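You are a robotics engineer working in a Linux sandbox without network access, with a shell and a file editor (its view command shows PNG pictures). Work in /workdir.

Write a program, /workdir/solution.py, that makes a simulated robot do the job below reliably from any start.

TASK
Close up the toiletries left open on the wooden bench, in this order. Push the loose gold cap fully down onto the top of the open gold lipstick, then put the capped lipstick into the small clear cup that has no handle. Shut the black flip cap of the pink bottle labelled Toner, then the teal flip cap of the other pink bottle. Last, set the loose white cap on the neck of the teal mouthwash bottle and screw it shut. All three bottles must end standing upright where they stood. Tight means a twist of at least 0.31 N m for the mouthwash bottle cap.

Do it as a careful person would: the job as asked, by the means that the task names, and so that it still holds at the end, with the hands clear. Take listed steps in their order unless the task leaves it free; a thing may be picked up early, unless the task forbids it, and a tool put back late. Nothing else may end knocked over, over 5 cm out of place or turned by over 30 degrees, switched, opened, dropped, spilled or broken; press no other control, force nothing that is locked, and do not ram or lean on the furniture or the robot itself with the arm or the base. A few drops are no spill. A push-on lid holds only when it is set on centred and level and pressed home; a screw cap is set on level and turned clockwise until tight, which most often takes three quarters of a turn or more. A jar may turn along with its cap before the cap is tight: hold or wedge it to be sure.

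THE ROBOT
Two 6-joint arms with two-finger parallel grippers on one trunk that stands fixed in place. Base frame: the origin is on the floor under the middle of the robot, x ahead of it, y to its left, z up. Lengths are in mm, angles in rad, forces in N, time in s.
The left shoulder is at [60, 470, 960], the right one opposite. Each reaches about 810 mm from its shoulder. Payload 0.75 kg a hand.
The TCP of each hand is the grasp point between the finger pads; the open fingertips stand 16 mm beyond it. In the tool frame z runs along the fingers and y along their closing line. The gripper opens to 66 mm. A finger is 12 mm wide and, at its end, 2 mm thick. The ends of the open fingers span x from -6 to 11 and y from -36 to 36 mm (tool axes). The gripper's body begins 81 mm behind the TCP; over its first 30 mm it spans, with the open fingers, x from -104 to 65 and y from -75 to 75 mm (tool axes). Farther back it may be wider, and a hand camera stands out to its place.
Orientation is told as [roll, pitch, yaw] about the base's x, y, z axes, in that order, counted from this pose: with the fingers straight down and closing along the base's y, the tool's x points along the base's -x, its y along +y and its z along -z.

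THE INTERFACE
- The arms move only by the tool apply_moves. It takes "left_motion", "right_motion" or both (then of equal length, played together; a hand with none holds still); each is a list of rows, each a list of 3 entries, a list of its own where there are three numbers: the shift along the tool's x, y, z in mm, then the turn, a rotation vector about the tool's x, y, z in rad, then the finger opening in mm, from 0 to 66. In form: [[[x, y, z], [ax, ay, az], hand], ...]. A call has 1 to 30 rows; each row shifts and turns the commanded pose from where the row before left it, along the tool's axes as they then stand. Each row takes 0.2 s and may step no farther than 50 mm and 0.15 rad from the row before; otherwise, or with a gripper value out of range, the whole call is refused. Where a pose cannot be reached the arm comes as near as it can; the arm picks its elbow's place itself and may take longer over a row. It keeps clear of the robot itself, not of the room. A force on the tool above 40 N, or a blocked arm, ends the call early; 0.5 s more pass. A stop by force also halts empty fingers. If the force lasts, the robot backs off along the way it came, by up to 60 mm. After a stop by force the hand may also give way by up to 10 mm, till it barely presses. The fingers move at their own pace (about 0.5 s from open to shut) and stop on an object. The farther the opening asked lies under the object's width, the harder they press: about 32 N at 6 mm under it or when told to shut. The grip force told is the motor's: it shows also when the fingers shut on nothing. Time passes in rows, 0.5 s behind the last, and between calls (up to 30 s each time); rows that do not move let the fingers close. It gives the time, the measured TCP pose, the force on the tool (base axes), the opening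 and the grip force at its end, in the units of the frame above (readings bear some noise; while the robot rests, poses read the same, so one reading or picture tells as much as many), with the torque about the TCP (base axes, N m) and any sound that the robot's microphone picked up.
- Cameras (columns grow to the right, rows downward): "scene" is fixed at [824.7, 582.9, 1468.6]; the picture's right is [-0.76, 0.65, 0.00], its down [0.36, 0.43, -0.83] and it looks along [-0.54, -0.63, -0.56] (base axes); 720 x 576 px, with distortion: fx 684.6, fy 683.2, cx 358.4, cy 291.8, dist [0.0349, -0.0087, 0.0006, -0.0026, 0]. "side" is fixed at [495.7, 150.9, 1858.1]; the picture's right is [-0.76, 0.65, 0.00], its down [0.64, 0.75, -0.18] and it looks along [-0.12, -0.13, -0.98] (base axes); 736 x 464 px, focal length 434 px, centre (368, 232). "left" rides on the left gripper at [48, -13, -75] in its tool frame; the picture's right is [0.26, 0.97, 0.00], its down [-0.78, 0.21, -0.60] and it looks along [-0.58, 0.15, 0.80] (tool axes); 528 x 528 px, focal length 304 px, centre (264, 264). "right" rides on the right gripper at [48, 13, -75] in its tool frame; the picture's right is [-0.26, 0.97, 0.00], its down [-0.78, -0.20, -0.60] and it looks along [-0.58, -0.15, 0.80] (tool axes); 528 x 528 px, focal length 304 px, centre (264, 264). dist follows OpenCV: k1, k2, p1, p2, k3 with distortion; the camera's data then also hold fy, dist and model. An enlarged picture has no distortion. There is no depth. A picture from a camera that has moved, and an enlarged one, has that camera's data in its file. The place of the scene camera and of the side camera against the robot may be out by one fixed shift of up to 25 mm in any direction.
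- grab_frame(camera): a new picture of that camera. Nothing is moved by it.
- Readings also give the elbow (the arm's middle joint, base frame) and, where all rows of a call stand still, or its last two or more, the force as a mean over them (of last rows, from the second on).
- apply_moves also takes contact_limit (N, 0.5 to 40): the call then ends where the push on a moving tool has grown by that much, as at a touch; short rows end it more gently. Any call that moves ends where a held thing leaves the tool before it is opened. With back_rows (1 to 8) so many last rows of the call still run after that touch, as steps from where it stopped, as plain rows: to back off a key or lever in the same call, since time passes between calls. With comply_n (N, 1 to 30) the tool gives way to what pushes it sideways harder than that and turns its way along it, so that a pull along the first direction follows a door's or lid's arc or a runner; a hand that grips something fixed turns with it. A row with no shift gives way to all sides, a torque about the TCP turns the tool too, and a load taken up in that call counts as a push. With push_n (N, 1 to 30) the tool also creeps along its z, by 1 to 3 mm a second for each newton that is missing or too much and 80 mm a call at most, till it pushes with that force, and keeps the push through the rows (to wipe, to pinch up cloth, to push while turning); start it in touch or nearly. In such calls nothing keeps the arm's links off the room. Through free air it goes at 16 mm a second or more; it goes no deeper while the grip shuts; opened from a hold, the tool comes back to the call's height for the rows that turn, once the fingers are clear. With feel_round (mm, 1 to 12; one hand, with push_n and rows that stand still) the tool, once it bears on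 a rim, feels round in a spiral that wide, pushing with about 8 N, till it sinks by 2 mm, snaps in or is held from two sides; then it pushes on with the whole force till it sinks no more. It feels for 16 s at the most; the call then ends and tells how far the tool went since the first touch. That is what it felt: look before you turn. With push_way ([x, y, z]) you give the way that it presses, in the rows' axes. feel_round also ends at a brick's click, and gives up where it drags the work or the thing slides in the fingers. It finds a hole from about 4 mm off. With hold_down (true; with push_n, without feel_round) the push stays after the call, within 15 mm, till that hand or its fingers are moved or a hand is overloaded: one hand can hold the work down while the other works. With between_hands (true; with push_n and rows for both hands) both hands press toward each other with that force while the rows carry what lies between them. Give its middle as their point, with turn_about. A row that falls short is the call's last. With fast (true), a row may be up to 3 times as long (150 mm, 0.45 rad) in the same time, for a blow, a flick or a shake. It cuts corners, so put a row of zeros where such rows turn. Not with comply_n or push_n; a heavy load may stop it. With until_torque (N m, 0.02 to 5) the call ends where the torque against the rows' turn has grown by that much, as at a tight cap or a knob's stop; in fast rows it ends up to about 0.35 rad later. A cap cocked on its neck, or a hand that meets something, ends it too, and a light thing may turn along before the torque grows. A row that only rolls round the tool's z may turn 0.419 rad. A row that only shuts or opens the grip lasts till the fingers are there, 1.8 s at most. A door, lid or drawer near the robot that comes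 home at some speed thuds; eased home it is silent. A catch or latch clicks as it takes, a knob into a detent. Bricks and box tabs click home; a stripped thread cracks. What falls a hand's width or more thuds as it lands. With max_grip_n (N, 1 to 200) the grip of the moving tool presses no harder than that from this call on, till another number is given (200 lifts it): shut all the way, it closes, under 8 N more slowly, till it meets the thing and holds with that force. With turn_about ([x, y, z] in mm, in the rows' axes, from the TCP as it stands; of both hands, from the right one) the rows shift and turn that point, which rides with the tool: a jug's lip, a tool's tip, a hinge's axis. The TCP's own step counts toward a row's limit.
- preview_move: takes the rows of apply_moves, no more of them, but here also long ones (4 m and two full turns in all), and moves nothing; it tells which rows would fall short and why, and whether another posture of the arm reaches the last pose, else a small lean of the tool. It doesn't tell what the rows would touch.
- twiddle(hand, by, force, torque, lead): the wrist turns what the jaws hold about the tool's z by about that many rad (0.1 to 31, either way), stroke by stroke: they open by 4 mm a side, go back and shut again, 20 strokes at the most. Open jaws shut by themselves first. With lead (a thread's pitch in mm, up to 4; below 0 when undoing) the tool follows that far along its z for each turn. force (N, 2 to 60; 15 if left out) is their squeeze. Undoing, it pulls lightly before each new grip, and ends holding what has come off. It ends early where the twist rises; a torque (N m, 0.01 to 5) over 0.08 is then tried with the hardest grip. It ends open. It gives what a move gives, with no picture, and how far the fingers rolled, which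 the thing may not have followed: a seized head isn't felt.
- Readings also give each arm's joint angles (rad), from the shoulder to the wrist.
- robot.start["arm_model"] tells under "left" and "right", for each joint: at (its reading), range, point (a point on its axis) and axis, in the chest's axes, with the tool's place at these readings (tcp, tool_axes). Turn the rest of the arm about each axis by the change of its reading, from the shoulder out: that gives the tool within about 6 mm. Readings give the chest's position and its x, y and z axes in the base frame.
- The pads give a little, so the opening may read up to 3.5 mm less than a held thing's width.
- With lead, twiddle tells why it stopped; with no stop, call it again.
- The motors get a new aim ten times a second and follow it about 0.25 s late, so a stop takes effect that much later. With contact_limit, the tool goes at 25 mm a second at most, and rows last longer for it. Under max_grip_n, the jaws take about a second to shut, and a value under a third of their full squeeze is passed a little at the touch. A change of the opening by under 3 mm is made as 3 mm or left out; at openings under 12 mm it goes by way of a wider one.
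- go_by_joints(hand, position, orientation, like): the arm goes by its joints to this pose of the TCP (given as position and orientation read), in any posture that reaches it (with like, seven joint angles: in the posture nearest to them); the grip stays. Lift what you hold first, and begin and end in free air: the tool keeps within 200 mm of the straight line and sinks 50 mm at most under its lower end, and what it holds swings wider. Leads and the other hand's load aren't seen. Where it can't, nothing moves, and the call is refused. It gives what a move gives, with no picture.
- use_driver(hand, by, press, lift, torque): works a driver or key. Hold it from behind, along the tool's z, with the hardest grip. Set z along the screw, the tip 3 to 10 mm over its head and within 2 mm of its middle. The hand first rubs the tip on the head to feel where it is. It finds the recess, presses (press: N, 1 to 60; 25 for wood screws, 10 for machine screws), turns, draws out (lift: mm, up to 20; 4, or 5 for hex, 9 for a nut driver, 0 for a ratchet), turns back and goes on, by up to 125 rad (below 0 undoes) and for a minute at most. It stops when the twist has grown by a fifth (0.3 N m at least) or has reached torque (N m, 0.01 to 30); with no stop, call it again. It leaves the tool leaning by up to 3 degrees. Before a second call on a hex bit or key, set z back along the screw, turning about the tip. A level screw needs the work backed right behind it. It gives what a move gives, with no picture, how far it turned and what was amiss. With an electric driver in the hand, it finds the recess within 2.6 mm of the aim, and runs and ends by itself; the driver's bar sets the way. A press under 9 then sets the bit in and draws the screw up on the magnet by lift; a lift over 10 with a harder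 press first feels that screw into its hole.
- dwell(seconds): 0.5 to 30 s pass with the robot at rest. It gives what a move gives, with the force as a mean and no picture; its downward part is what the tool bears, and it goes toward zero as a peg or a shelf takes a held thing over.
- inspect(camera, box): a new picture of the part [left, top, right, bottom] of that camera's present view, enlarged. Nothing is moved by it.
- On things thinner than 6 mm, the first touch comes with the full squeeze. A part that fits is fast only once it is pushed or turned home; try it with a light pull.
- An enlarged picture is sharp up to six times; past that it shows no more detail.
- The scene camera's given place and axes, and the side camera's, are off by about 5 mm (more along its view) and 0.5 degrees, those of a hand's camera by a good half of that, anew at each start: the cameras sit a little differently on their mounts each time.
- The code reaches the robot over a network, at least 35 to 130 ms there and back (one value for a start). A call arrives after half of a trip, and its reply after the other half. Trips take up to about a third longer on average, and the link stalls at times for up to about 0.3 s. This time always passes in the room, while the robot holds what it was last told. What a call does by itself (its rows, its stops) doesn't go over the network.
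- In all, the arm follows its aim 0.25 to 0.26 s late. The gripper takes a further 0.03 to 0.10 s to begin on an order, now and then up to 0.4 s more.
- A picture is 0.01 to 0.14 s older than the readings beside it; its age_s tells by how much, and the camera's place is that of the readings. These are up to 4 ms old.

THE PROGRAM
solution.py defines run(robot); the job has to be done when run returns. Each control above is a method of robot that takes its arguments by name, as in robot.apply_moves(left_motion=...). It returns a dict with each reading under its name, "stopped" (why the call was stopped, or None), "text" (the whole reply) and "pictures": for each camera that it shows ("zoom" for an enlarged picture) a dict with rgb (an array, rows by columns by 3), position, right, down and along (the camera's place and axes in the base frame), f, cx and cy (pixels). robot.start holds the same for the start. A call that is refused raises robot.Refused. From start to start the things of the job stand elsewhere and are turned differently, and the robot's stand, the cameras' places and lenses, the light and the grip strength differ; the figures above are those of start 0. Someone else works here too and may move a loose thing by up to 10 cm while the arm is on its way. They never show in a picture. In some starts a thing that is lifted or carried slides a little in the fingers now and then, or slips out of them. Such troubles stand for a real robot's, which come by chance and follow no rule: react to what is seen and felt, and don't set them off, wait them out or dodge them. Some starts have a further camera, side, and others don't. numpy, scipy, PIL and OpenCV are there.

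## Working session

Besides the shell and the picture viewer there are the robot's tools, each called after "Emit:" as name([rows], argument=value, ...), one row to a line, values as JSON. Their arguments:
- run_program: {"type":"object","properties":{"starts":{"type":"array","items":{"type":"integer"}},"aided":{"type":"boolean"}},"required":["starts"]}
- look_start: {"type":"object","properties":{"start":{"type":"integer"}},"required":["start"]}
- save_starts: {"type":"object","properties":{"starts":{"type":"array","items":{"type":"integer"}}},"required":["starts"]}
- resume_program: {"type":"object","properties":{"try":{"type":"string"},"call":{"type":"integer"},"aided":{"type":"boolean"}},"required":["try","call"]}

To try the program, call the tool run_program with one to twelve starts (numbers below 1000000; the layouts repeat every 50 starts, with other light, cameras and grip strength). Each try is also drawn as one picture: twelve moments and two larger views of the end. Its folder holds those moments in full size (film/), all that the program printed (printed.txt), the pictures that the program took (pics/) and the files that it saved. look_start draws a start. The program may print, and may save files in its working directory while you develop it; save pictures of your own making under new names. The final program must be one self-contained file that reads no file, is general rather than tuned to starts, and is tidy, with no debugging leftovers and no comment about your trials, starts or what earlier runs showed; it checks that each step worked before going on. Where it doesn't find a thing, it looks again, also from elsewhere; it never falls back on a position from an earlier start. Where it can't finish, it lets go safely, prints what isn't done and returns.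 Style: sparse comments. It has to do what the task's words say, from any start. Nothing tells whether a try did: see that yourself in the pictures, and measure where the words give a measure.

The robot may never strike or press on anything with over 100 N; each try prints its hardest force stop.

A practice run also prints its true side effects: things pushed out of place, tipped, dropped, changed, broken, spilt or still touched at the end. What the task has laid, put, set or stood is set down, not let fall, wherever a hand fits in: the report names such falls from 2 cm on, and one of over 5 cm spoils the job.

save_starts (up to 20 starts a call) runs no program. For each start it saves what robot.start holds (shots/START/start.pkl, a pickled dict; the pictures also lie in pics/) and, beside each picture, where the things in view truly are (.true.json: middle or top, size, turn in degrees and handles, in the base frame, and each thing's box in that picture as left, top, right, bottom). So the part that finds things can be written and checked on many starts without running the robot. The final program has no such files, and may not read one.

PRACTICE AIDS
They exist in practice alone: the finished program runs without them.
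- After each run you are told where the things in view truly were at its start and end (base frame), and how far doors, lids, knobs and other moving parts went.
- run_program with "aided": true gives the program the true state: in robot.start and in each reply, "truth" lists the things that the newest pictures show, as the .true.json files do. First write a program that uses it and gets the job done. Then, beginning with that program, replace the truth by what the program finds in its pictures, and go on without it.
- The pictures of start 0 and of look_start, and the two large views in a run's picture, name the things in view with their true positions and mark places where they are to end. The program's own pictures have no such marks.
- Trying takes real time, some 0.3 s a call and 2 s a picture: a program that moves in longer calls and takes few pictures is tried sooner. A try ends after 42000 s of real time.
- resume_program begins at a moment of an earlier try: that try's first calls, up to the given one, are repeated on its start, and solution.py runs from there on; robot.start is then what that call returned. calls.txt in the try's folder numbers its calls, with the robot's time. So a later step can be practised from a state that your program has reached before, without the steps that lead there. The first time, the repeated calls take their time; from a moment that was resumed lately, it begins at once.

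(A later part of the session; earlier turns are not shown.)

View /tmp/m.png

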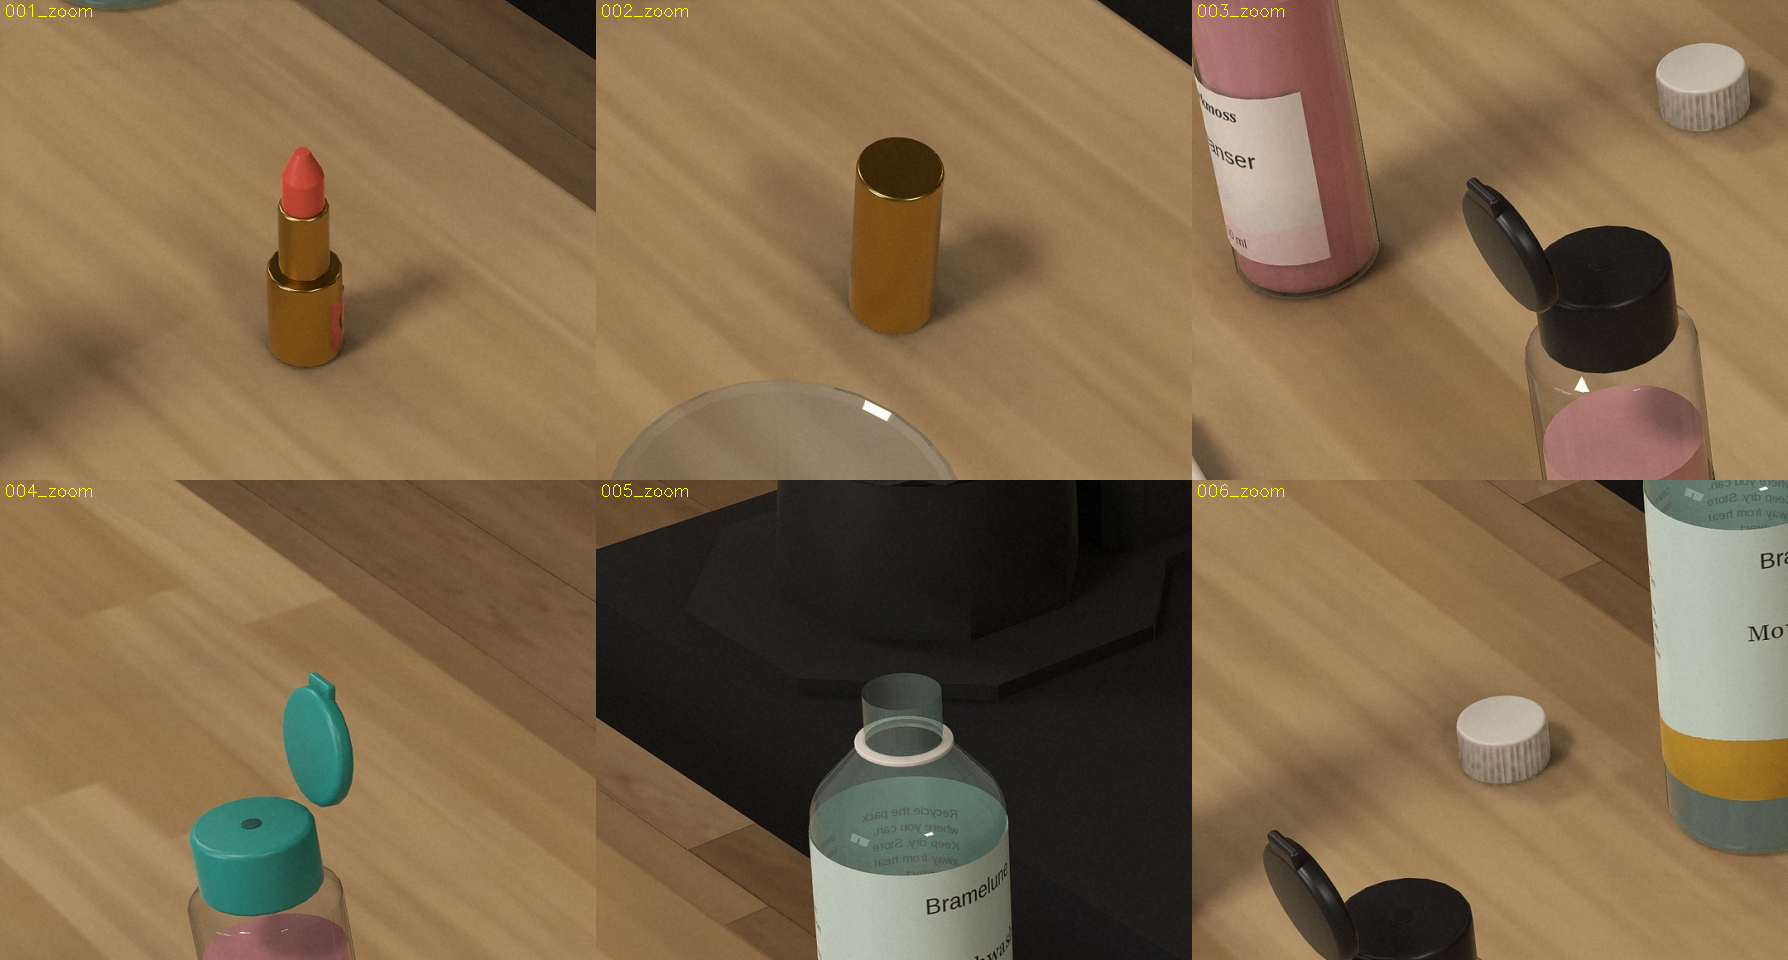

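```bash
cd /workdir; cat > dev/kin.py <<'E'
import numpy as np
from scipy.spatial.transform import Rotation as Rot
R0=np.diag([-1.,1,-1])
SH={'left':np.array([60,470,960.]),'right':np.array([60,-470,960.])}
L1=np.hypot(60,300); A1=np.arctan2(60,300); L2=300.; L3=199.7
def rx(a): c,s=np.cos(a),np.sin(a); return np.array([[1,0,0],[0,c,-s],[0,s,c]])
def ry(a): c,s=np.cos(a),np.sin(a); return np.array([[c,0,s],[0,1,0],[-s,0,c]])
def rz(a): c,s=np.cos(a),np.sin(a); return np.array([[c,-s,0],[s,c,0],[0,0,1]])
def rv(v): return Rot.from_rotvec(v).as_matrix()
def lg(R): return Rot.from_matrix(R).as_rotvec()
def pose(r,h): return np.array(r[h+'_position'],float), Rot.from_euler('xyz',r[h+'_orientation']).as_matrix()@R0
def rpy(R): return Rot.from_matrix(R@R0).as_euler('xyz')
def joints(r,h):
    q=np.array(r[h+'_joint angles'])[[0,1,3,4,5,6]]
    return q*([-1,1,1,-1,1,-1] if h=='left' else 1)
def fk(h,q,full=False):
    R=rz(q[0]); e=SH[h]+R@ry(q[1]+A1)@[0,0,L1]
    R=R@ry(q[1]+q[2]); w=e+R[:,2]*L2
    R=R@rz(q[3])@ry(q[4])@rz(q[5])
    p=w+R[:,2]*L3
    return (p,R,e,w) if full else (p,R)
def wrap(a): return (a+np.pi)%(2*np.pi)-np.pi
def ik(h,p,R,near=None):
    w=p-R[:,2]*L3-SH[h]; d=np.linalg.norm(w)
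    if d>L1+L2-0.5: return None
    q0=np.arctan2(w[1],w[0]); el=np.arctan2(np.hypot(w[0],w[1]),w[2])
    a=np.arccos((L1**2+d*d-L2**2)/(2*L1*d)); b=np.pi-np.arccos((L1**2+L2**2-d*d)/(2*L1*L2))
    q1=el-a-A1; q2=b+A1
    M=(rz(q0)@ry(q1+q2)).T@R
    out=[]
    for s in (1,-1):
        q4=s*np.arccos(np.clip(M[2,2],-1,1)); q3=np.arctan2(s*M[1,2],s*M[0,2]); q5=np.arctan2(s*M[2,1],-s*M[2,0])
        out.append(np.array([q0,q1,q2,q3,q4,q5]))
    if near is None: near=np.array([0,0,0,0,1,0.])
    return min(out,key=lambda q:np.abs(q-near)[3:].sum())
def tool(head,tilt,roll=0.):
    return rz(head)@ry(np.pi-tilt)@rz(roll)
def heading(h,p): return np.arctan2(p[1]-SH[h][1],p[0]-SH[h][0])
E
cat > dev/lib0.py <<'E'
from kin import *
import pickle
class Rig:
    def __init__(s,robot):
        s.robot=robot; s.r=robot.start; s.log=[]
        s.cmd={h:pose(s.r,h) for h in SH}; s.q={h:ik(h,*s.cmd[h],joints(s.r,h)) for h in SH}; s.grip={h:66 for h in SH}
    def rec(s,r,tag,**k):
        s.r=r; s.log.append(dict(tag=tag,r={a:b for a,b in r.items() if a not in('text',)},q={h:s.q[h].copy() for h in SH},**k)); return r
    def rows(s,h,q1,speed=1.0,n=None):
        q0=s.q[h]; p,R=s.cmd[h]
        if n is None:
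            n=1
            while True:
                P=[fk(h,q0+(q1-q0)*i/n) for i in range(n+1)]
                if all(np.linalg.norm(a[0]-b[0])<40*speed and np.linalg.norm(lg(a[1].T@b[1]))<.13*speed for a,b in zip(P,P[1:])): break
                n+=1
        rows=[]
        for i in range(1,n+1):
            p1,R1=fk(h,q0+(q1-q0)*i/n)
            rows.append([(R.T@(p1-p)).tolist(),lg(R.T@R1).tolist(),s.grip[h]]); p,R=p1,R1
        s.cmd[h]=(p,R); s.q[h]=q1.copy()
        return rows
    def goq(s,h,q1,speed=1.0,still=0,tag='move',n=None,**k):
        rows=s.rows(h,q1,speed,n)+[[[0,0,0],[0,0,0],s.grip[h]]]*still
        for i in range(0,len(rows),30):
            r=s.robot.apply_moves(**{h+'_motion':rows[i:i+30]},**k)
            if r['stopped']: print('STOP',r['stopped'])
        return s.rec(r,tag,h=h)
    def go(s,h,p,R,**k):
        q=ik(h,np.array(p,float),R,s.q[h])
        if q is None: print('unreach',h,p); return None
        return s.goq(h,q,**k)
    def abs(s,h,p,R):
        q=ik(h,np.array(p,float),R,s.q[h])
        r=s.robot.go_by_joints(hand=h,position=list(map(float,p)),orientation=rpy(R).tolist())
        s.q[h]=q; s.cmd[h]=(np.array(p,float),R)
        return s.rec(r,'abs',h=h)
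    def pic(s,c,box=None):
        r=s.robot.grab_frame(camera=c) if box is None else s.robot.inspect(camera=c,box=box)
        s.rec(r,'pic',cam=c,box=box); return r['pictures'][c if box is None else 'zoom']
    def save(s): pickle.dump(dict(start=s.robot.start,log=s.log),open('log.pkl','wb'))
E
cat > solution.py <<'E'
import sys; sys.path.insert(0,'/workdir/dev')
from lib0 import *
def run(robot):
    g=Rig(robot); rng=np.random.default_rng(1)
    try:
        for h,sg in (('left',1),('right',-1)):
            p=np.array([300,sg*330,1130.]); g.abs(h,p,tool(heading(h,p),0.2))
        W,H=720,576
        for i in range(3):
            for j in range(3): g.pic('scene',[i*240,j*192,i*240+240,j*192+192])
        for h,sg in (('left',1),('right',-1)):
            home=g.q[h].copy()
            for k in range(14):
                while True:
                    p=np.array([rng.uniform(280,500),sg*rng.uniform(0,330),rng.uniform(1110,1180)])
                    R=tool(heading(h,p)+rng.uniform(-.3,.3),rng.uniform(-.1,.5),rng.uniform(-1.5,1.5) if k%2 else rng.uniform(-.3,.3))
                    q=ik(h,p,R,g.q[h])
                    if q is not None and q[2]>.6 and q[4]<2.1: break
                g.goq(h,q,still=1); g.pic(h)
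            p=np.array([430,sg*120,1080.]); g.go(h,p,tool(heading(h,p),0.6),still=1)
            for j in range(6):
                for d,n in ((.003,10),(-.003,12)):
                    for i in range(n):
                        q=g.q[h].copy(); q[j]+=d; g.goq(h,q,tag='step%d'%j)
                if h=='right' and j==2: break
            g.goq(h,home)
    finally: g.save()
E
```

```text
(no output)
```

Emit:
run_program(starts=[0,5], aided=true)

```text
start 0: the program ran to its end; ended at 243 s after 269 calls; force stops 0; side effects: none; picture: runs/004_start0/film.png
truly, at the start (base frame, mm): lipstick middle [403.0, 67.0, 884.0], turned -78.0 degrees; rinsing cup middle [539.0, 305.0, 898.0], turned -80.0 degrees; toner bottle lid middle [563.0, 30.0, 1009.0], turned to 100.0 degrees (shut 0.0, open 150.0); cleanser bottle lid middle [496.0, -200.0, 1016.0], turned to 100.0 degrees (shut 0.0, open 150.0); mouthwash bottle middle [332.0, -113.0, 934.0], turned -174.0 degrees; mouthwash bottle cap middle [380.0, -190.0, 858.0], turned 90.0 degrees; lipstick cap middle [420.0, 220.0, 873.0], turned 90.0 degrees; cleanser bottle middle [520.0, -200.0, 924.0], turned 90.0 degrees; toner bottle middle [540.0, 30.0, 921.0], turned -90.0 degrees; bath thermometer power button middle [585.0, 172.0, 865.0], slid to -0.0 (shut 0.0, open 2.0); bath thermometer middle [585.0, 90.0, 857.0], turned -90.0 degrees; nail buffer middle [610.0, -110.0, 861.0], turned 82.0 degrees
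truly, at the end (base frame, mm): lipstick middle [403.0, 67.0, 884.0], turned -78.0 degrees; rinsing cup middle [539.0, 305.0, 898.0], turned -80.0 degrees; toner bottle lid middle [563.0, 30.0, 1009.0], turned to 100.0 degrees (shut 0.0, open 150.0); cleanser bottle lid middle [496.0, -200.0, 1016.0], turned to 100.0 degrees (shut 0.0, open 150.0); mouthwash bottle middle [332.0, -113.0, 934.0], turned -174.0 degrees; lipstick cap middle [420.0, 220.0, 873.0], turned 90.0 degrees; mouthwash bottle cap middle [380.0, -190.0, 858.0], turned 90.0 degrees; cleanser bottle middle [520.0, -200.0, 924.0], turned 90.0 degrees; blusher brush middle [600.0, -340.0, 863.0], turned 95.0 degrees; bath thermometer power button middle [585.0, 172.0, 865.0], slid to -0.0 (shut 0.0, open 2.0); wax pot middle [640.0, 305.0, 890.0], turned -180.0 degrees; bangle middle [620.0, 435.0, 853.0], turned 90.0 degrees; bath thermometer middle [585.0, 90.0, 857.0], turned -90.0 degrees; toner bottle middle [540.0, 30.0, 921.0], turned -90.0 degrees; foundation brush middle [660.0, -340.0, 860.0], turned 95.0 degrees
truly, parts that move: toner bottle lid turns from 0 (shut) to 150 (open) degrees: 100 at the start, 100 to 100 on the way, 100 at the end; cleanser bottle lid turns from 0 (shut) to 150 (open) degrees: 100 at the start, 100 to 100 on the way, 100 at the end; bath thermometer power button slides from 0 (shut) to 2 (open) mm: -0 at the start, -0 to -0 on the way, -0 at the end; wax heater dial turns from 0 (shut) to 140 (open) degrees: 0 at the start, 0 to 0 on the way, 0 at the end; label printer print button slides from 0 (shut) to 2 (open) mm: -0 at the start, -0 to -0 on the way, -0 at the end; steriliser box start button slides from 0 (shut) to 2 (open) mm: -0 at the start, -0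 to -0 on the way, -0 at the end; brush washer power button slides from 0 (shut) to 2 (open) mm: -0 at the start, -0 to -0 on the way, -0 at the end

start 5: the program ran to its end; ended at 237 s after 269 calls; force stops 0; side effects: none; picture: runs/004_start5/film.png
truly, at the start (base frame, mm): lipstick middle [525.0, 95.0, 884.0], turned 10.0 degrees; rinsing cup middle [372.0, 276.0, 898.0], turned 11.0 degrees; toner bottle lid middle [563.0, -20.0, 1009.0], turned to 100.0 degrees (shut 0.0, open 150.0); cleanser bottle lid middle [496.0, -250.0, 1016.0], turned to 100.0 degrees (shut 0.0, open 150.0); mouthwash bottle middle [487.0, -91.0, 934.0], turned 172.0 degrees; lipstick cap middle [420.0, 170.0, 873.0], turned 90.0 degrees; mouthwash bottle cap middle [380.0, -240.0, 858.0], turned 90.0 degrees; toner bottle middle [540.0, -20.0, 921.0], turned -90.0 degrees; cleanser bottle middle [520.0, -250.0, 924.0], turned 90.0 degrees; bath thermometer power button middle [585.0, 122.0, 865.0], slid to -0.0 (shut 0.0, open 2.0); bath thermometer middle [585.0, 40.0, 857.0], turned -90.0 degrees
truly, at the end (base frame, mm): lipstick middle [525.0, 95.0, 884.0], turned 10.0 degrees; rinsing cup middle [372.0, 276.0, 898.0], turned 11.0 degrees; toner bottle lid middle [563.0, -20.0, 1009.0], turned to 100.0 degrees (shut 0.0, open 150.0); cleanser bottle lid middle [496.0, -250.0, 1016.0], turned to 100.0 degrees (shut 0.0, open 150.0); mouthwash bottle middle [487.0, -91.0, 934.0], turned 172.0 degrees; mouthwash bottle cap middle [380.0, -240.0, 858.0], turned 90.0 degrees; cleanser bottle middle [520.0, -250.0, 924.0], turned 90.0 degrees; lipstick cap middle [420.0, 170.0, 873.0], turned 90.0 degrees; blusher brush middle [600.0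, -390.0, 863.0], turned 95.0 degrees; bangle middle [620.0, 385.0, 853.0], turned 90.0 degrees; wax pot middle [640.0, 255.0, 890.0], turned -180.0 degrees; bath thermometer power button middle [585.0, 122.0, 865.0], slid to -0.0 (shut 0.0, open 2.0); bangle middle [620.0, 460.0, 853.0], turned 90.0 degrees; nail buffer middle [610.0, -160.0, 861.0], turned 82.0 degrees; toner bottle middle [540.0, -20.0, 921.0], turned -90.0 degrees; foundation brush middle [660.0, -390.0, 860.0], turned 95.0 degrees
truly, parts that move: toner bottle lid turns from 0 (shut) to 150 (open) degrees: 100 at the start, 100 to 100 on the way, 100 at the end; cleanser bottle lid turns from 0 (shut) to 150 (open) degrees: 100 at the start, 100 to 100 on the way, 100 at the end; bath thermometer power button slides from 0 (shut) to 2 (open) mm: -0 at the start, -0 to -0 on the way, -0 at the end; wax heater dial turns from 0 (shut) to 140 (open) degrees: 0 at the start, 0 to 0 on the way, 0 at the end; steriliser box start button slides from 0 (shut) to 2 (open) mm: -0 at the start, -0 to -0 on the way, -0 at the end; brush washer power button slides from 0 (shut) to 2 (open) mm: -0 at the start, -0 to -0 on the way, -0 at the end
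```

```bash
cd /workdir; cat > dev/an1.py <<'E'
from kin import *
import pickle,sys
np.set_printoptions(precision=1,suppress=True,linewidth=200)
for run in sys.argv[1:]:
    D=pickle.load(open(f'/workdir/runs/{run}/log.pkl','rb'))
    print(open(f'/workdir/runs/{run}/printed.txt').read()[:500])
    last=None
    for e in D['log']:
        if e['tag']=='pic': continue
        h=e['h']; r=e['r']; p,R=pose(r,h); q=joints(r,h); qi=ik(h,p,R,q)
        pf,Rf=fk(h,q); pc,Rc=fk(h,e['q'][h])
        if e['tag'].startswith('step'):
            j=int(e['tag'][-1])
            if last!=(h,j): print('\n',h,j,end=': ')
            last=(h,j); print('%.1f'%((qi-e['q'][h])[j]*1e3),end=' ')
        else:
            print('\n',h[0],e['tag'],'q',np.round(e['q'][h],2).tolist(),'err',(qi-e['q'][h])*1e3,'fk',pf-p,'dp',p-pc,end='')
E
cd dev; python3 an1.py 004_start0 004_start5 | cut -c1-210
```

```text
 l abs q [-0.53, -0.38, 1.73, 0.0, 1.59, -0.0] err [-6.6 25.2 -5.2  1.7  7.  -9.5] fk [ 0.1 -0.2  0.5] dp [ 2.3 -3.1 -5.6]
 r abs q [0.53, -0.38, 1.73, -0.0, 1.59, 0.0] err [ 5.7 27.1 -4.   0.8  3.9  6.7] fk [ 0.7 -0.4  0.5] dp [ 2.8  3.7 -6.4]
 l move q [-0.45, -0.01, 1.39, 0.02, 1.68, -0.32] err [-0.4  1.6 21.6 -3.6 -8.6  7.6] fk [ 0.2 -0.5 -0.1] dp [-1.4 -0.3 -7.2]
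 l move q [-0.65, 0.47, 0.62, -0.11, 1.71, 0.41] err [-0.3  3.9 18.   5.5 -4.2 -9.6] fk [ 0.2 -0.2  0.2] dp [ 1.   0.4 -7.9]
 l move q [-0.62, 0.04, 1.28, 0.0, 1.84, -0.03] err [-1.6 32.3 -2.3 -4.9 -4.7  3.2] fk [ 0.5 -0.4  0.1] dp [  4.5  -5.1 -11.1]
 l move q [-0.95, 0.36, 0.72, -0.03, 1.87, 1.57] err [ 2.1  3.9 14.   2.5 -1.5 -3.1] fk [ 0.2  0.1 -0.1] dp [ 1.3  0.6 -6. ]
 l move q [-0.87, -0.11, 1.44, -0.09, 1.53, 0.51] err [-1.7 31.5 -3.5  2.9  7.3  5.2] fk [ 1.  -0.2 -0. ] dp [  2.9  -3.5 -11.1]
 l move q [-0.67, -0.09, 1.34, 0.0, 1.87, 0.73] err [ 1.7 10.3 18.8 -5.2 -9.6 -3.3] fk [ 0.5 -0.1 -0.1] dp [ 1.2 -1.5 -8.7]
 l move q [-1.08, 0.38, 0.72, 0.11, 1.62, -0.25] err [-2.2  1.7 22.7  2.6  1.1  1.6] fk [ 0.  -0.5 -0.2] dp [-1.   0.6 -8.8]
 l move q [-0.77, 0.13, 1.05, -0.0, 1.98, -0.33] err [ -0.3  32.5   3.2  -1.4 -11.5   4.3] fk [0.5 0.1 0.4] dp [  5.9  -6.2 -13.2]
 l move q [-0.39, 0.08, 1.19, -0.06, 1.52, 0.0] err [ 1.1 29.1  7.4 -2.   1.1  2.5] fk [ 0.4 -0.3 -0.2] dp [  4.2  -1.6 -15.5]
 l move q [-0.85, -0.18, 1.54, 0.05, 1.49, -0.36] err [ 1.9 30.8 -0.3 -0.   1.8  1.5] fk [ 0.5 -0.7  0. ] dp [  3.8  -3.2 -11. ]
 l move q [-0.5, 0.08, 1.14, -0.02, 1.75, 0.01] err [-4.7  2.  17.8  4.  -8.4 -1.2] fk [ 0.3 -0.3 -0.3] dp [-0.2 -1.1 -6.2]
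 l move q [-1.02, 0.43, 0.73, -0.01, 1.9, 0.34] err [ -0.9  13.8   5.7   1.1  -1.1 -10.6] fk [ 0.1 -0.2 -0.2] dp [ 0.9 -1.9 -8.2]
 l move q [-0.48, 0.39, 0.67, 0.05, 1.82, 0.09] err [-1.4 38.9 14.2 -0.4  2.9  4.3] fk [ 0.4  0.1 -0.2] dp [  5.1  -3.5 -23.5]
 l move q [-0.69, 0.53, 0.61, -0.0, 1.98, -1.09] err [  0.9  21.  -12.5   1.5  10.7   4.6] fk [-0.  -0.3 -0.1] dp [ 2.  -0.7 -6.7]
 l move q [-0.76, 0.12, 1.47, 0.0, 0.95, -0.0] err [ 1.3 37.   2.6  2.8  1.5 -5.3] fk [-0.  -0.4 -0. ] dp [  3.2  -1.5 -20.1]
 left 0: -1.6 -2.3 -4.2 -5.6 -2.6 -5.5 -4.0 -3.7 -3.6 -2.1 2.3 2.0 2.7 0.9 2.4 3.1 2.5 -0.5 -0.1 -1.1 -0.1 -0.3 
 left 1: 27.0 22.9 21.2 18.4 15.0 11.0 7.8 5.7 5.2 1.7 6.3 8.4 12.5 15.4 18.4 21.2 23.6 25.4 29.4 31.6 35.5 38.4 
 left 2: 3.0 -0.3 -1.9 -2.1 2.8 -0.9 -0.8 -1.9 -2.4 0.4 1.8 4.6 8.8 10.1 8.8 10.6 12.1 12.2 13.0 16.0 14.2 12.7 
 left 3: -3.8 -7.8 1.6 -1.4 -4.3 -7.6 -0.8 -3.7 -6.7 -0.9 -0.7 2.1 0.4 -1.6 1.5 1.3 1.3 1.3 4.3 -0.2 1.6 2.2 
 left 4: -2.9 -2.8 -5.5 -3.9 -3.2 -4.3 -4.2 -7.4 -10.6 1.2 4.7 8.1 2.3 4.7 8.1 11.9 0.4 3.4 7.1 9.8 0.6 3.6 
 left 5: 1.2 -1.8 0.0 -3.0 -6.0 0.5 -5.4 -8.1 -1.4 -4.7 -1.7 1.3 4.5 7.0 0.1 1.7 4.7 -1.8 1.2 4.0 -0.7 1.8 
 l move q [-0.53, -0.38, 1.73, 0.0, 1.59, -0.0] err [ -6.5  30.5  -5.4  -1.  -13.1  -5.5] fk [0.4 0.2 0.5] dp [ 6.2 -6.  -6.3]
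 r move q [0.55, -0.01, 1.36, 0.04, 1.58, -0.39] err [ 0.5 -2.7 21.2 -2.2  1.   5.4] fk [ 0.9 -0.1  0.4] dp [-2.8 -2.  -6.1]
 r move q [0.9, 0.18, 1.12, 0.03, 1.71, 1.21] err [ 0.7  5.   9.6  0.3  2.1 -5.5] fk [ 0.   0.6 -0.1] dp [-0.7 -0.4 -5.2]
 r move q [0.6, 0.22, 1.0, -0.02, 1.79, 0.38] err [ 4.5 -0.7 17.6  1.1 -4.   7.1] fk [ 0.3  0.4 -0.3] dp [-2.1  1.2 -5. ]
 r move q [0.52, -0.33, 1.59, -0.03, 1.6, -0.26] err [ 4.  23.8  4.3  2.1 -3.7  5.6] fk [0.2 0.6 0.3] dp [ 3.5  3.9 -8.5]
 r move q [0.79, -0.07, 1.56, -0.0, 1.17, -0.12] err [-0.9 -2.1 21.7 -0.7  2.2  1.1] fk [0.4 0.3 0.1] dp [-2.5 -3.2 -7.8]
 r move q [0.63, -0.03, 1.44, -0.0, 1.61, -0.04] err [-0.5 -2.8 20.4  4.2 -9.6 -8.2] fk [0.9 0.4 0. ] dp [-1.7 -0.4 -5.3]
 r move q [1.02, 0.16, 1.1, -0.03, 1.5, 0.14] err [-0.5  5.5  7.9  2.2  8.7  0.9] fk [0.2 0.1 0.5] dp [-0.9 -1.1 -6. ]
 r move q [0.53, 0.18, 1.07, -0.05, 1.52, -0.6] err [-0.3  9.5  5.3  4.4  3.3 -1.6] fk [0.3 0.2 0. ] dp [ 0.2  1.  -6.6]
 r move q [0.54, -0.36, 1.66, 0.04, 1.63, -0.12] err [-1.7 28.9 -5.  -1.1 -1.8 -2.7] fk [0.5 0.3 0.2] dp [ 5.8  2.6 -6.5]
 r move q [0.87, 0.1, 1.25, 0.01, 1.73, -1.23] err [-3.2  1.6 12.6  0.6 -0.1  2.4] fk [0.1 0.4 0.1] dp [-0.1 -1.8 -4.5]
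 r move q [1.06, 0.33, 0.92, 0.0, 1.73, 0.25] err [-4.3  3.2 14.   3.7  2.  -8.1] fk [ 0.3  0.5 -0.4] dp [ 0.5 -1.8 -6. ]
 r move q [0.4, 0.15, 1.13, 0.11, 1.42, -1.68] err [ 0.2 38.3  5.8  0.7 -1.3  0.1] fk [0.5 0.3 0.6] dp [  6.2   2.9 -20.4]
 r move q [0.96, 0.23, 1.07, 0.0, 1.78, -0.2] err [-1.1 -1.7 20.8 -1.3 -7.5 -4.5] fk [0.6 0.1 0.3] dp [-0.2 -1.5 -5.5]
 r move q [0.66, 0.23, 1.07, 0.01, 1.93, -1.19] err [ 1.2  8.6 11.   0.9 -2.4  0.5] fk [ 0.2  0.2 -0.2] dp [ 0.   0.8 -6.4]
 r move q [0.76, 0.12, 1.47, -0.0, 0.95, 0.0] err [ -3.6  40.9  -2.9   7.    9.  -13.3] fk [ 0.2  0.2 -0.2] dp [  3.    1.9 -20.7]
 right 0: -4.7 -2.9 -3.3 -2.6 -3.9 -2.0 -4.0 -5.2 -4.0 -3.5 0.7 1.7 1.0 1.8 3.9 1.2 2.0 0.9 0.9 3.6 3.2 1.2 
 right 1: 29.0 25.0 22.4 18.6 15.8 13.9 10.9 7.6 4.2 1.7 4.7 7.7 11.1 14.6 17.5 19.6 23.1 25.8 28.3 31.7 34.5 37.0 
 right 2: 2.4 2.3 0.2 0.7 -0.8 2.6 -1.1 3.7 0.1 -1.7 3.9 7.1 8.2 8.6 10.6 11.8 7.2 7.8 8.3 10.4 9.8 11.5 
 r move q [0.53, -0.38, 1.73, -0.0, 1.59, 0.0] err [-1.  29.5 -6.8  3.1 -3.7 -5.7] fk [ 0.4 -0.  -0.2] dp [ 5.5  3.6 -5.9]

 l abs q [-0.53, -0.38, 1.73, 0.0, 1.59, -0.0] err [-1.7 27.  -5.7 -0.5  8.6 -8.6] fk [-0.1 -0.3  0.2] dp [ 2.8 -2.3 -6. ]
 r abs q [0.53, -0.38, 1.73, -0.0, 1.59, 0.0] err [ 3.7 23.5 -0.4 -2.5  3.8  2.7] fk [0.3 0.  0.5] dp [ 2.5  2.1 -6.6]
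 l move q [-0.45, -0.01, 1.39, 0.02, 1.68, -0.32] err [ 0.5  5.   1.9 -0.1  3.6  9.3] fk [ 0.4 -0.2 -0.6] dp [-0.1  0.2 -2.5]
 l move q [-0.65, 0.47, 0.62, -0.11, 1.71, 0.41] err [ 4.1  4.8 14.2  7.3 -0.1 -4.5] fk [ 0.2 -0.1  0.1] dp [ 2.4  2.7 -7.4]
 l move q [-0.62, 0.04, 1.28, 0.0, 1.84, -0.03] err [ -0.9  50.  -16.1  -1.7  -3.5   7.7] fk [ 0.3 -0.2  0.5] dp [  8.6  -7.  -13.7]
 l move q [-0.95, 0.36, 0.72, -0.03, 1.87, 1.57] err [ 2.1  6.  13.2  0.3  3.1 -9.2] fk [ 0.2 -0.4 -0.2] dp [ 0.7  0.7 -6.9]
 l move q [-0.87, -0.11, 1.44, -0.09, 1.53, 0.51] err [ 1.4 36.5 -2.3 -0.2  0.4 10.8] fk [ 0.5  0.  -0.2] dp [  4.7  -4.7 -13. ]
 l move q [-0.67, -0.09, 1.34, 0.0, 1.87, 0.73] err [-2.9 17.4 14.7 -4.8 -6.1 -0.8] fk [ 0.3 -0.1  0.3] dp [ 1.2 -3.3 -9.8]
 l move q [-1.08, 0.38, 0.72, 0.11, 1.62, -0.25] err [ 1.8 -5.2 26.8 -4.5  2.   2.4] fk [-0.1 -0.4  0.2] dp [-1.3  2.5 -6.9]
 l move q [-0.77, 0.13, 1.05, -0.0, 1.98, -0.33] err [ -0.1  40.5 -15.6   3.3   8.1   3.4] fk [ 0.3 -0.2 -0.3] dp [  6.1  -5.1 -11. ]
 l move q [-0.39, 0.08, 1.19, -0.06, 1.52, 0.0] err [-3.6 29.2 14.9  3.8 -2.6 -0.2] fk [0.6 0.1 0.3] dp [  3.7  -2.4 -18. ]
 l move q [-0.85, -0.18, 1.54, 0.05, 1.49, -0.36] err [ 0.4 24.8  4.8 -1.4  3.  -1.9] fk [ 0.4 -0.4  0.4] dp [  1.9  -2.3 -10.7]
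 l move q [-0.5, 0.08, 1.14, -0.02, 1.75, 0.01] err [ -5.3   0.5  18.2   5.6  -9.4 -10.4] fk [ 0.2 -0.3  0.3] dp [-0.3 -1.  -5.7]
 l move q [-1.02, 0.43, 0.73, -0.01, 1.9, 0.34] err [ -5.2  11.5  -1.2   0.7   0.9 -12.2] fk [ 0.5 -0.  -0.5] dp [-1.  -2.8 -5.1]
 l move q [-0.48, 0.39, 0.67, 0.05, 1.82, 0.09] err [-3.7 48.   8.4  0.2  5.5  4.4] fk [0.3 0.2 0.1] dp [  6.   -5.1 -26.3]
 l move q [-0.69, 0.53, 0.61, -0.0, 1.98, -1.09] err [ 4.2 12.8  0.   0.5  2.3  4.4] fk [ 0.5 -0.1 -0. ] dp [ 2.5  0.7 -6.2]
 l move q [-0.76, 0.12, 1.47, 0.0, 0.95, -0.0] err [ 2.8 37.1  5.6  3.   4.3 -2.4] fk [ 0.2  0.2 -0.3] dp [  3.   -0.2 -21.7]
 left 0: 0.8 -0.3 -3.4 -2.1 -1.1 -2.8 -1.7 -1.6 -4.7 -4.9 -1.7 -0.8 -0.0 2.5 2.1 3.2 2.2 1.3 2.0 5.5 3.2 3.0 
 left 1: 26.4 22.9 19.9 18.2 15.2 11.9 8.5 5.5 2.6 2.7 6.0 9.2 12.5 15.5 18.9 21.4 23.8 27.4 30.4 33.1 36.5 38.1 
 left 2: 3.1 0.4 -1.3 2.5 5.2 1.5 1.0 -0.6 0.3 2.3 5.9 8.4 7.8 10.4 12.2 10.9 9.3 10.5 12.3 14.5 17.5 15.1 
 left 3: -5.1 0.3 -2.6 -5.6 -1.2 -4.1 -6.7 1.3 -4.7 -6.3 -3.7 -0.7 2.3 -1.9 0.3 3.3 -1.1 1.8 5.0 0.1 3.0 3.1 
 left 4: -3.2 -5.9 -5.6 -5.5 -6.6 -6.3 -7.7 -10.5 6.7 4.3 4.9 9.1 9.6 8.9 13.1 -0.8 2.8 5.8 6.3 8.5 8.8 0.2 
 left 5: -2.6 -5.9 -5.3 -5.2 -8.4 -13.3 -12.4 -15.4 -14.6 -12.4 -6.0 -4.1 -1.2 2.1 1.0 0.6 1.0 0.9 4.1 2.8 -1.5 1.8 
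 l move q [-0.53, -0.38, 1.73, 0.0, 1.59, -0.0] err [-10.1  27.4   6.4   1.7 -16.8  -9.1] fk [ 0.1 -0.2  0.4] dp [ 4.7 -5.7 -9.2]
 r move q [0.55, -0.01, 1.36, 0.04, 1.58, -0.39] err [-5.5  1.1 14.5 -1.   4.2  4.6] fk [ 0.8  0.2 -0.2] dp [-0.9 -3.3 -5.5]
 r move q [0.9, 0.18, 1.12, 0.03, 1.71, 1.21] err [-6.5 -0.6 19.6  2.3 -6.9 -7.5] fk [ 0.1  0.5 -0.1] dp [ 1.2 -2.3 -5.7]
 r move q [0.6, 0.22, 1.0, -0.02, 1.79, 0.38] err [ 0.4  5.5  7.3 -0.2  0.8  1.7] fk [ 0.4 -0.2  0. ] dp [ 0.   0.2 -4.6]
 r move q [0.52, -0.33, 1.59, -0.03, 1.6, -0.26] err [-2.3 31.1 -7.9  2.4  4.   1.1] fk [0.4 0.4 0.4] dp [ 5.5  2.9 -7. ]
 r move q [0.79, -0.07, 1.56, -0.0, 1.17, -0.12] err [-2.8 -3.  11.1 -0.1 15.5 -2.8] fk [-0.   0.2  0.3] dp [-2.6 -4.3 -4.5]
 r move q [0.63, -0.03, 1.44, -0.0, 1.61, -0.04] err [ 6.1 -6.9 23.5 -2.8 -8.9  0.1] fk [-0.2  0.3 -0.2] dp [-3.3 -0.3 -4.8]
 r move q [1.02, 0.16, 1.1, -0.03, 1.5, 0.14] err [-8.4  6.3 -2.3  6.5 16.7 -8.9] fk [-0.5  0.6 -0.2] dp [ 1.3 -2.9 -3.3]
 r move q [0.53, 0.18, 1.07, -0.05, 1.52, -0.6] err [-1.5  8.9 -0.8  5.4  5.6 -2.1] fk [ 0.1  0.4 -0.1] dp [ 0.4  0.7 -4.3]
 r move q [0.54, -0.36, 1.66, 0.04, 1.63, -0.12] err [ 3.7 25.9 -7.3 -6.3  2.9 -1.4] fk [0.6 0.3 0.1] dp [ 4.5  2.4 -5.1]
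 r move q [0.87, 0.1, 1.25, 0.01, 1.73, -1.23] err [ 2.3  3.6  8.  -1.2  4.1  8.5] fk [ 0.4  0.4 -0.1] dp [-1.4 -0.6 -3.9]
 r move q [1.06, 0.33, 0.92, 0.0, 1.73, 0.25] err [-5.5  9.1  5.6  1.8  5.1 -8.6] fk [ 0.3  0.4 -1. ] dp [ 1.9 -1.2 -6.2]
 r move q [0.4, 0.15, 1.13, 0.11, 1.42, -1.68] err [  5.4  46.8 -12.7  -5.2   8.5   7.4] fk [ 0.5 -0.   0.3] dp [  7.1   4.8 -18.6]
 r move q [0.96, 0.23, 1.07, 0.0, 1.78, -0.2] err [ 3.8 -2.7 22.5 -0.4 -3.9  2.6] fk [0.1 0.2 0.3] dp [-2.7 -1.1 -5.6]
 r move q [0.66, 0.23, 1.07, 0.01, 1.93, -1.19] err [ 4.7  0.8 11.3  3.   0.2  7.4] fk [ 0.2 -0.1  0.1] dp [-2.5  1.1 -3.3]
 r move q [0.76, 0.12, 1.47, -0.0, 0.95, 0.0] err [-4.1 41.1 -7.6  4.8 15.5 -9.1] fk [0.2 0.1 0. ] dp [  3.3   1.3 -19.6]
 right 0: -4.1 -3.3 -3.9 -2.0 -1.0 -2.9 -5.0 -5.4 -4.5 -1.5 2.1 0.0 0.9 2.5 2.6 5.1 6.2 1.9 1.7 5.7 4.5 5.8 
 right 1: 27.2 24.6 21.1 18.1 14.7 11.9 9.5 6.9 3.7 2.0 5.2 8.7 11.6 14.9 17.8 20.6 24.7 26.5 29.3 31.5 34.3 36.8 
 right 2: 0.6 1.8 6.6 5.1 2.8 -0.0 2.2 4.5 4.6 1.7 5.0 4.4 6.5 11.0 12.6 11.4 11.0 14.3 16.1 12.6 12.3 9.0 
 r move q [0.53, -0.38, 1.73, -0.0, 1.59, 0.0] err [ 5.3 18.   5.2 -0.2 -6.1  1.3] fk [ 0.2 -0.3  0.5] dp [ 2.3  3.  -6.5]
```

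```bash
cd /workdir; cat > dev/ortho.py <<'E'
from kin import *
import pickle,cv2,sys
def camR(c): 
    M=np.array([c['right'],c['down'],c['along']]).T
    U,_,V=np.linalg.svd(M); return U@V
def proj(c,P,R=None,p=None):
    R=camR(c) if R is None else R; p=c['position'] if p is None else p
    d=(P-p)@R
    x=d[...,0]/d[...,2]; y=d[...,1]/d[...,2]
    if 'dist' in c:
        k1,k2,p1,p2,k3=c['dist']; r2=x*x+y*y; s=1+k1*r2+k2*r2*r2+k3*r2**3
        x,y=x*s+2*p1*x*y+p2*(r2+2*x*x),y*s+p1*(r2+2*y*y)+2*p2*x*y
    return np.stack([c['cx']+c['f']*x,c['cy']+c.get('fy',c['f'])*y],-1),d[...,2]
X,Y=np.meshgrid(np.arange(250,800,1.),np.arange(-500,600,1.),indexing='ij')
G=np.stack([X,Y,X*0+850],-1)
def warp(c,R=None,p=None):
    uv,z=proj(c,G,R,p); uv[z<0]=-1
    return cv2.remap(c['rgb'],(uv[...,0]-.5).astype('f4'),(uv[...,1]-.5).astype('f4'),cv2.INTER_LINEAR)
if __name__=='__main__':
    D=pickle.load(open(f'/workdir/runs/{sys.argv[1]}/log.pkl','rb'))
    P=[e for e in D['log'] if e['tag']=='pic']
    o=np.zeros(G.shape,np.uint8)
    for e in P[:9]:
        w=warp(e['r']['pictures']['zoom']); o=np.maximum(o,w)
    ims=[o]+[warp(e['r']['pictures'][e['cam']]) for e in (P[9],P[12],P[24])]
    cv2.imwrite('/tmp/m.png',np.vstack([np.hstack(ims[:2]),np.hstack(ims[2:])])[:,:,::-1])
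E
cd dev; python3 ortho.py 004_start5
```

```text
(no output)
```

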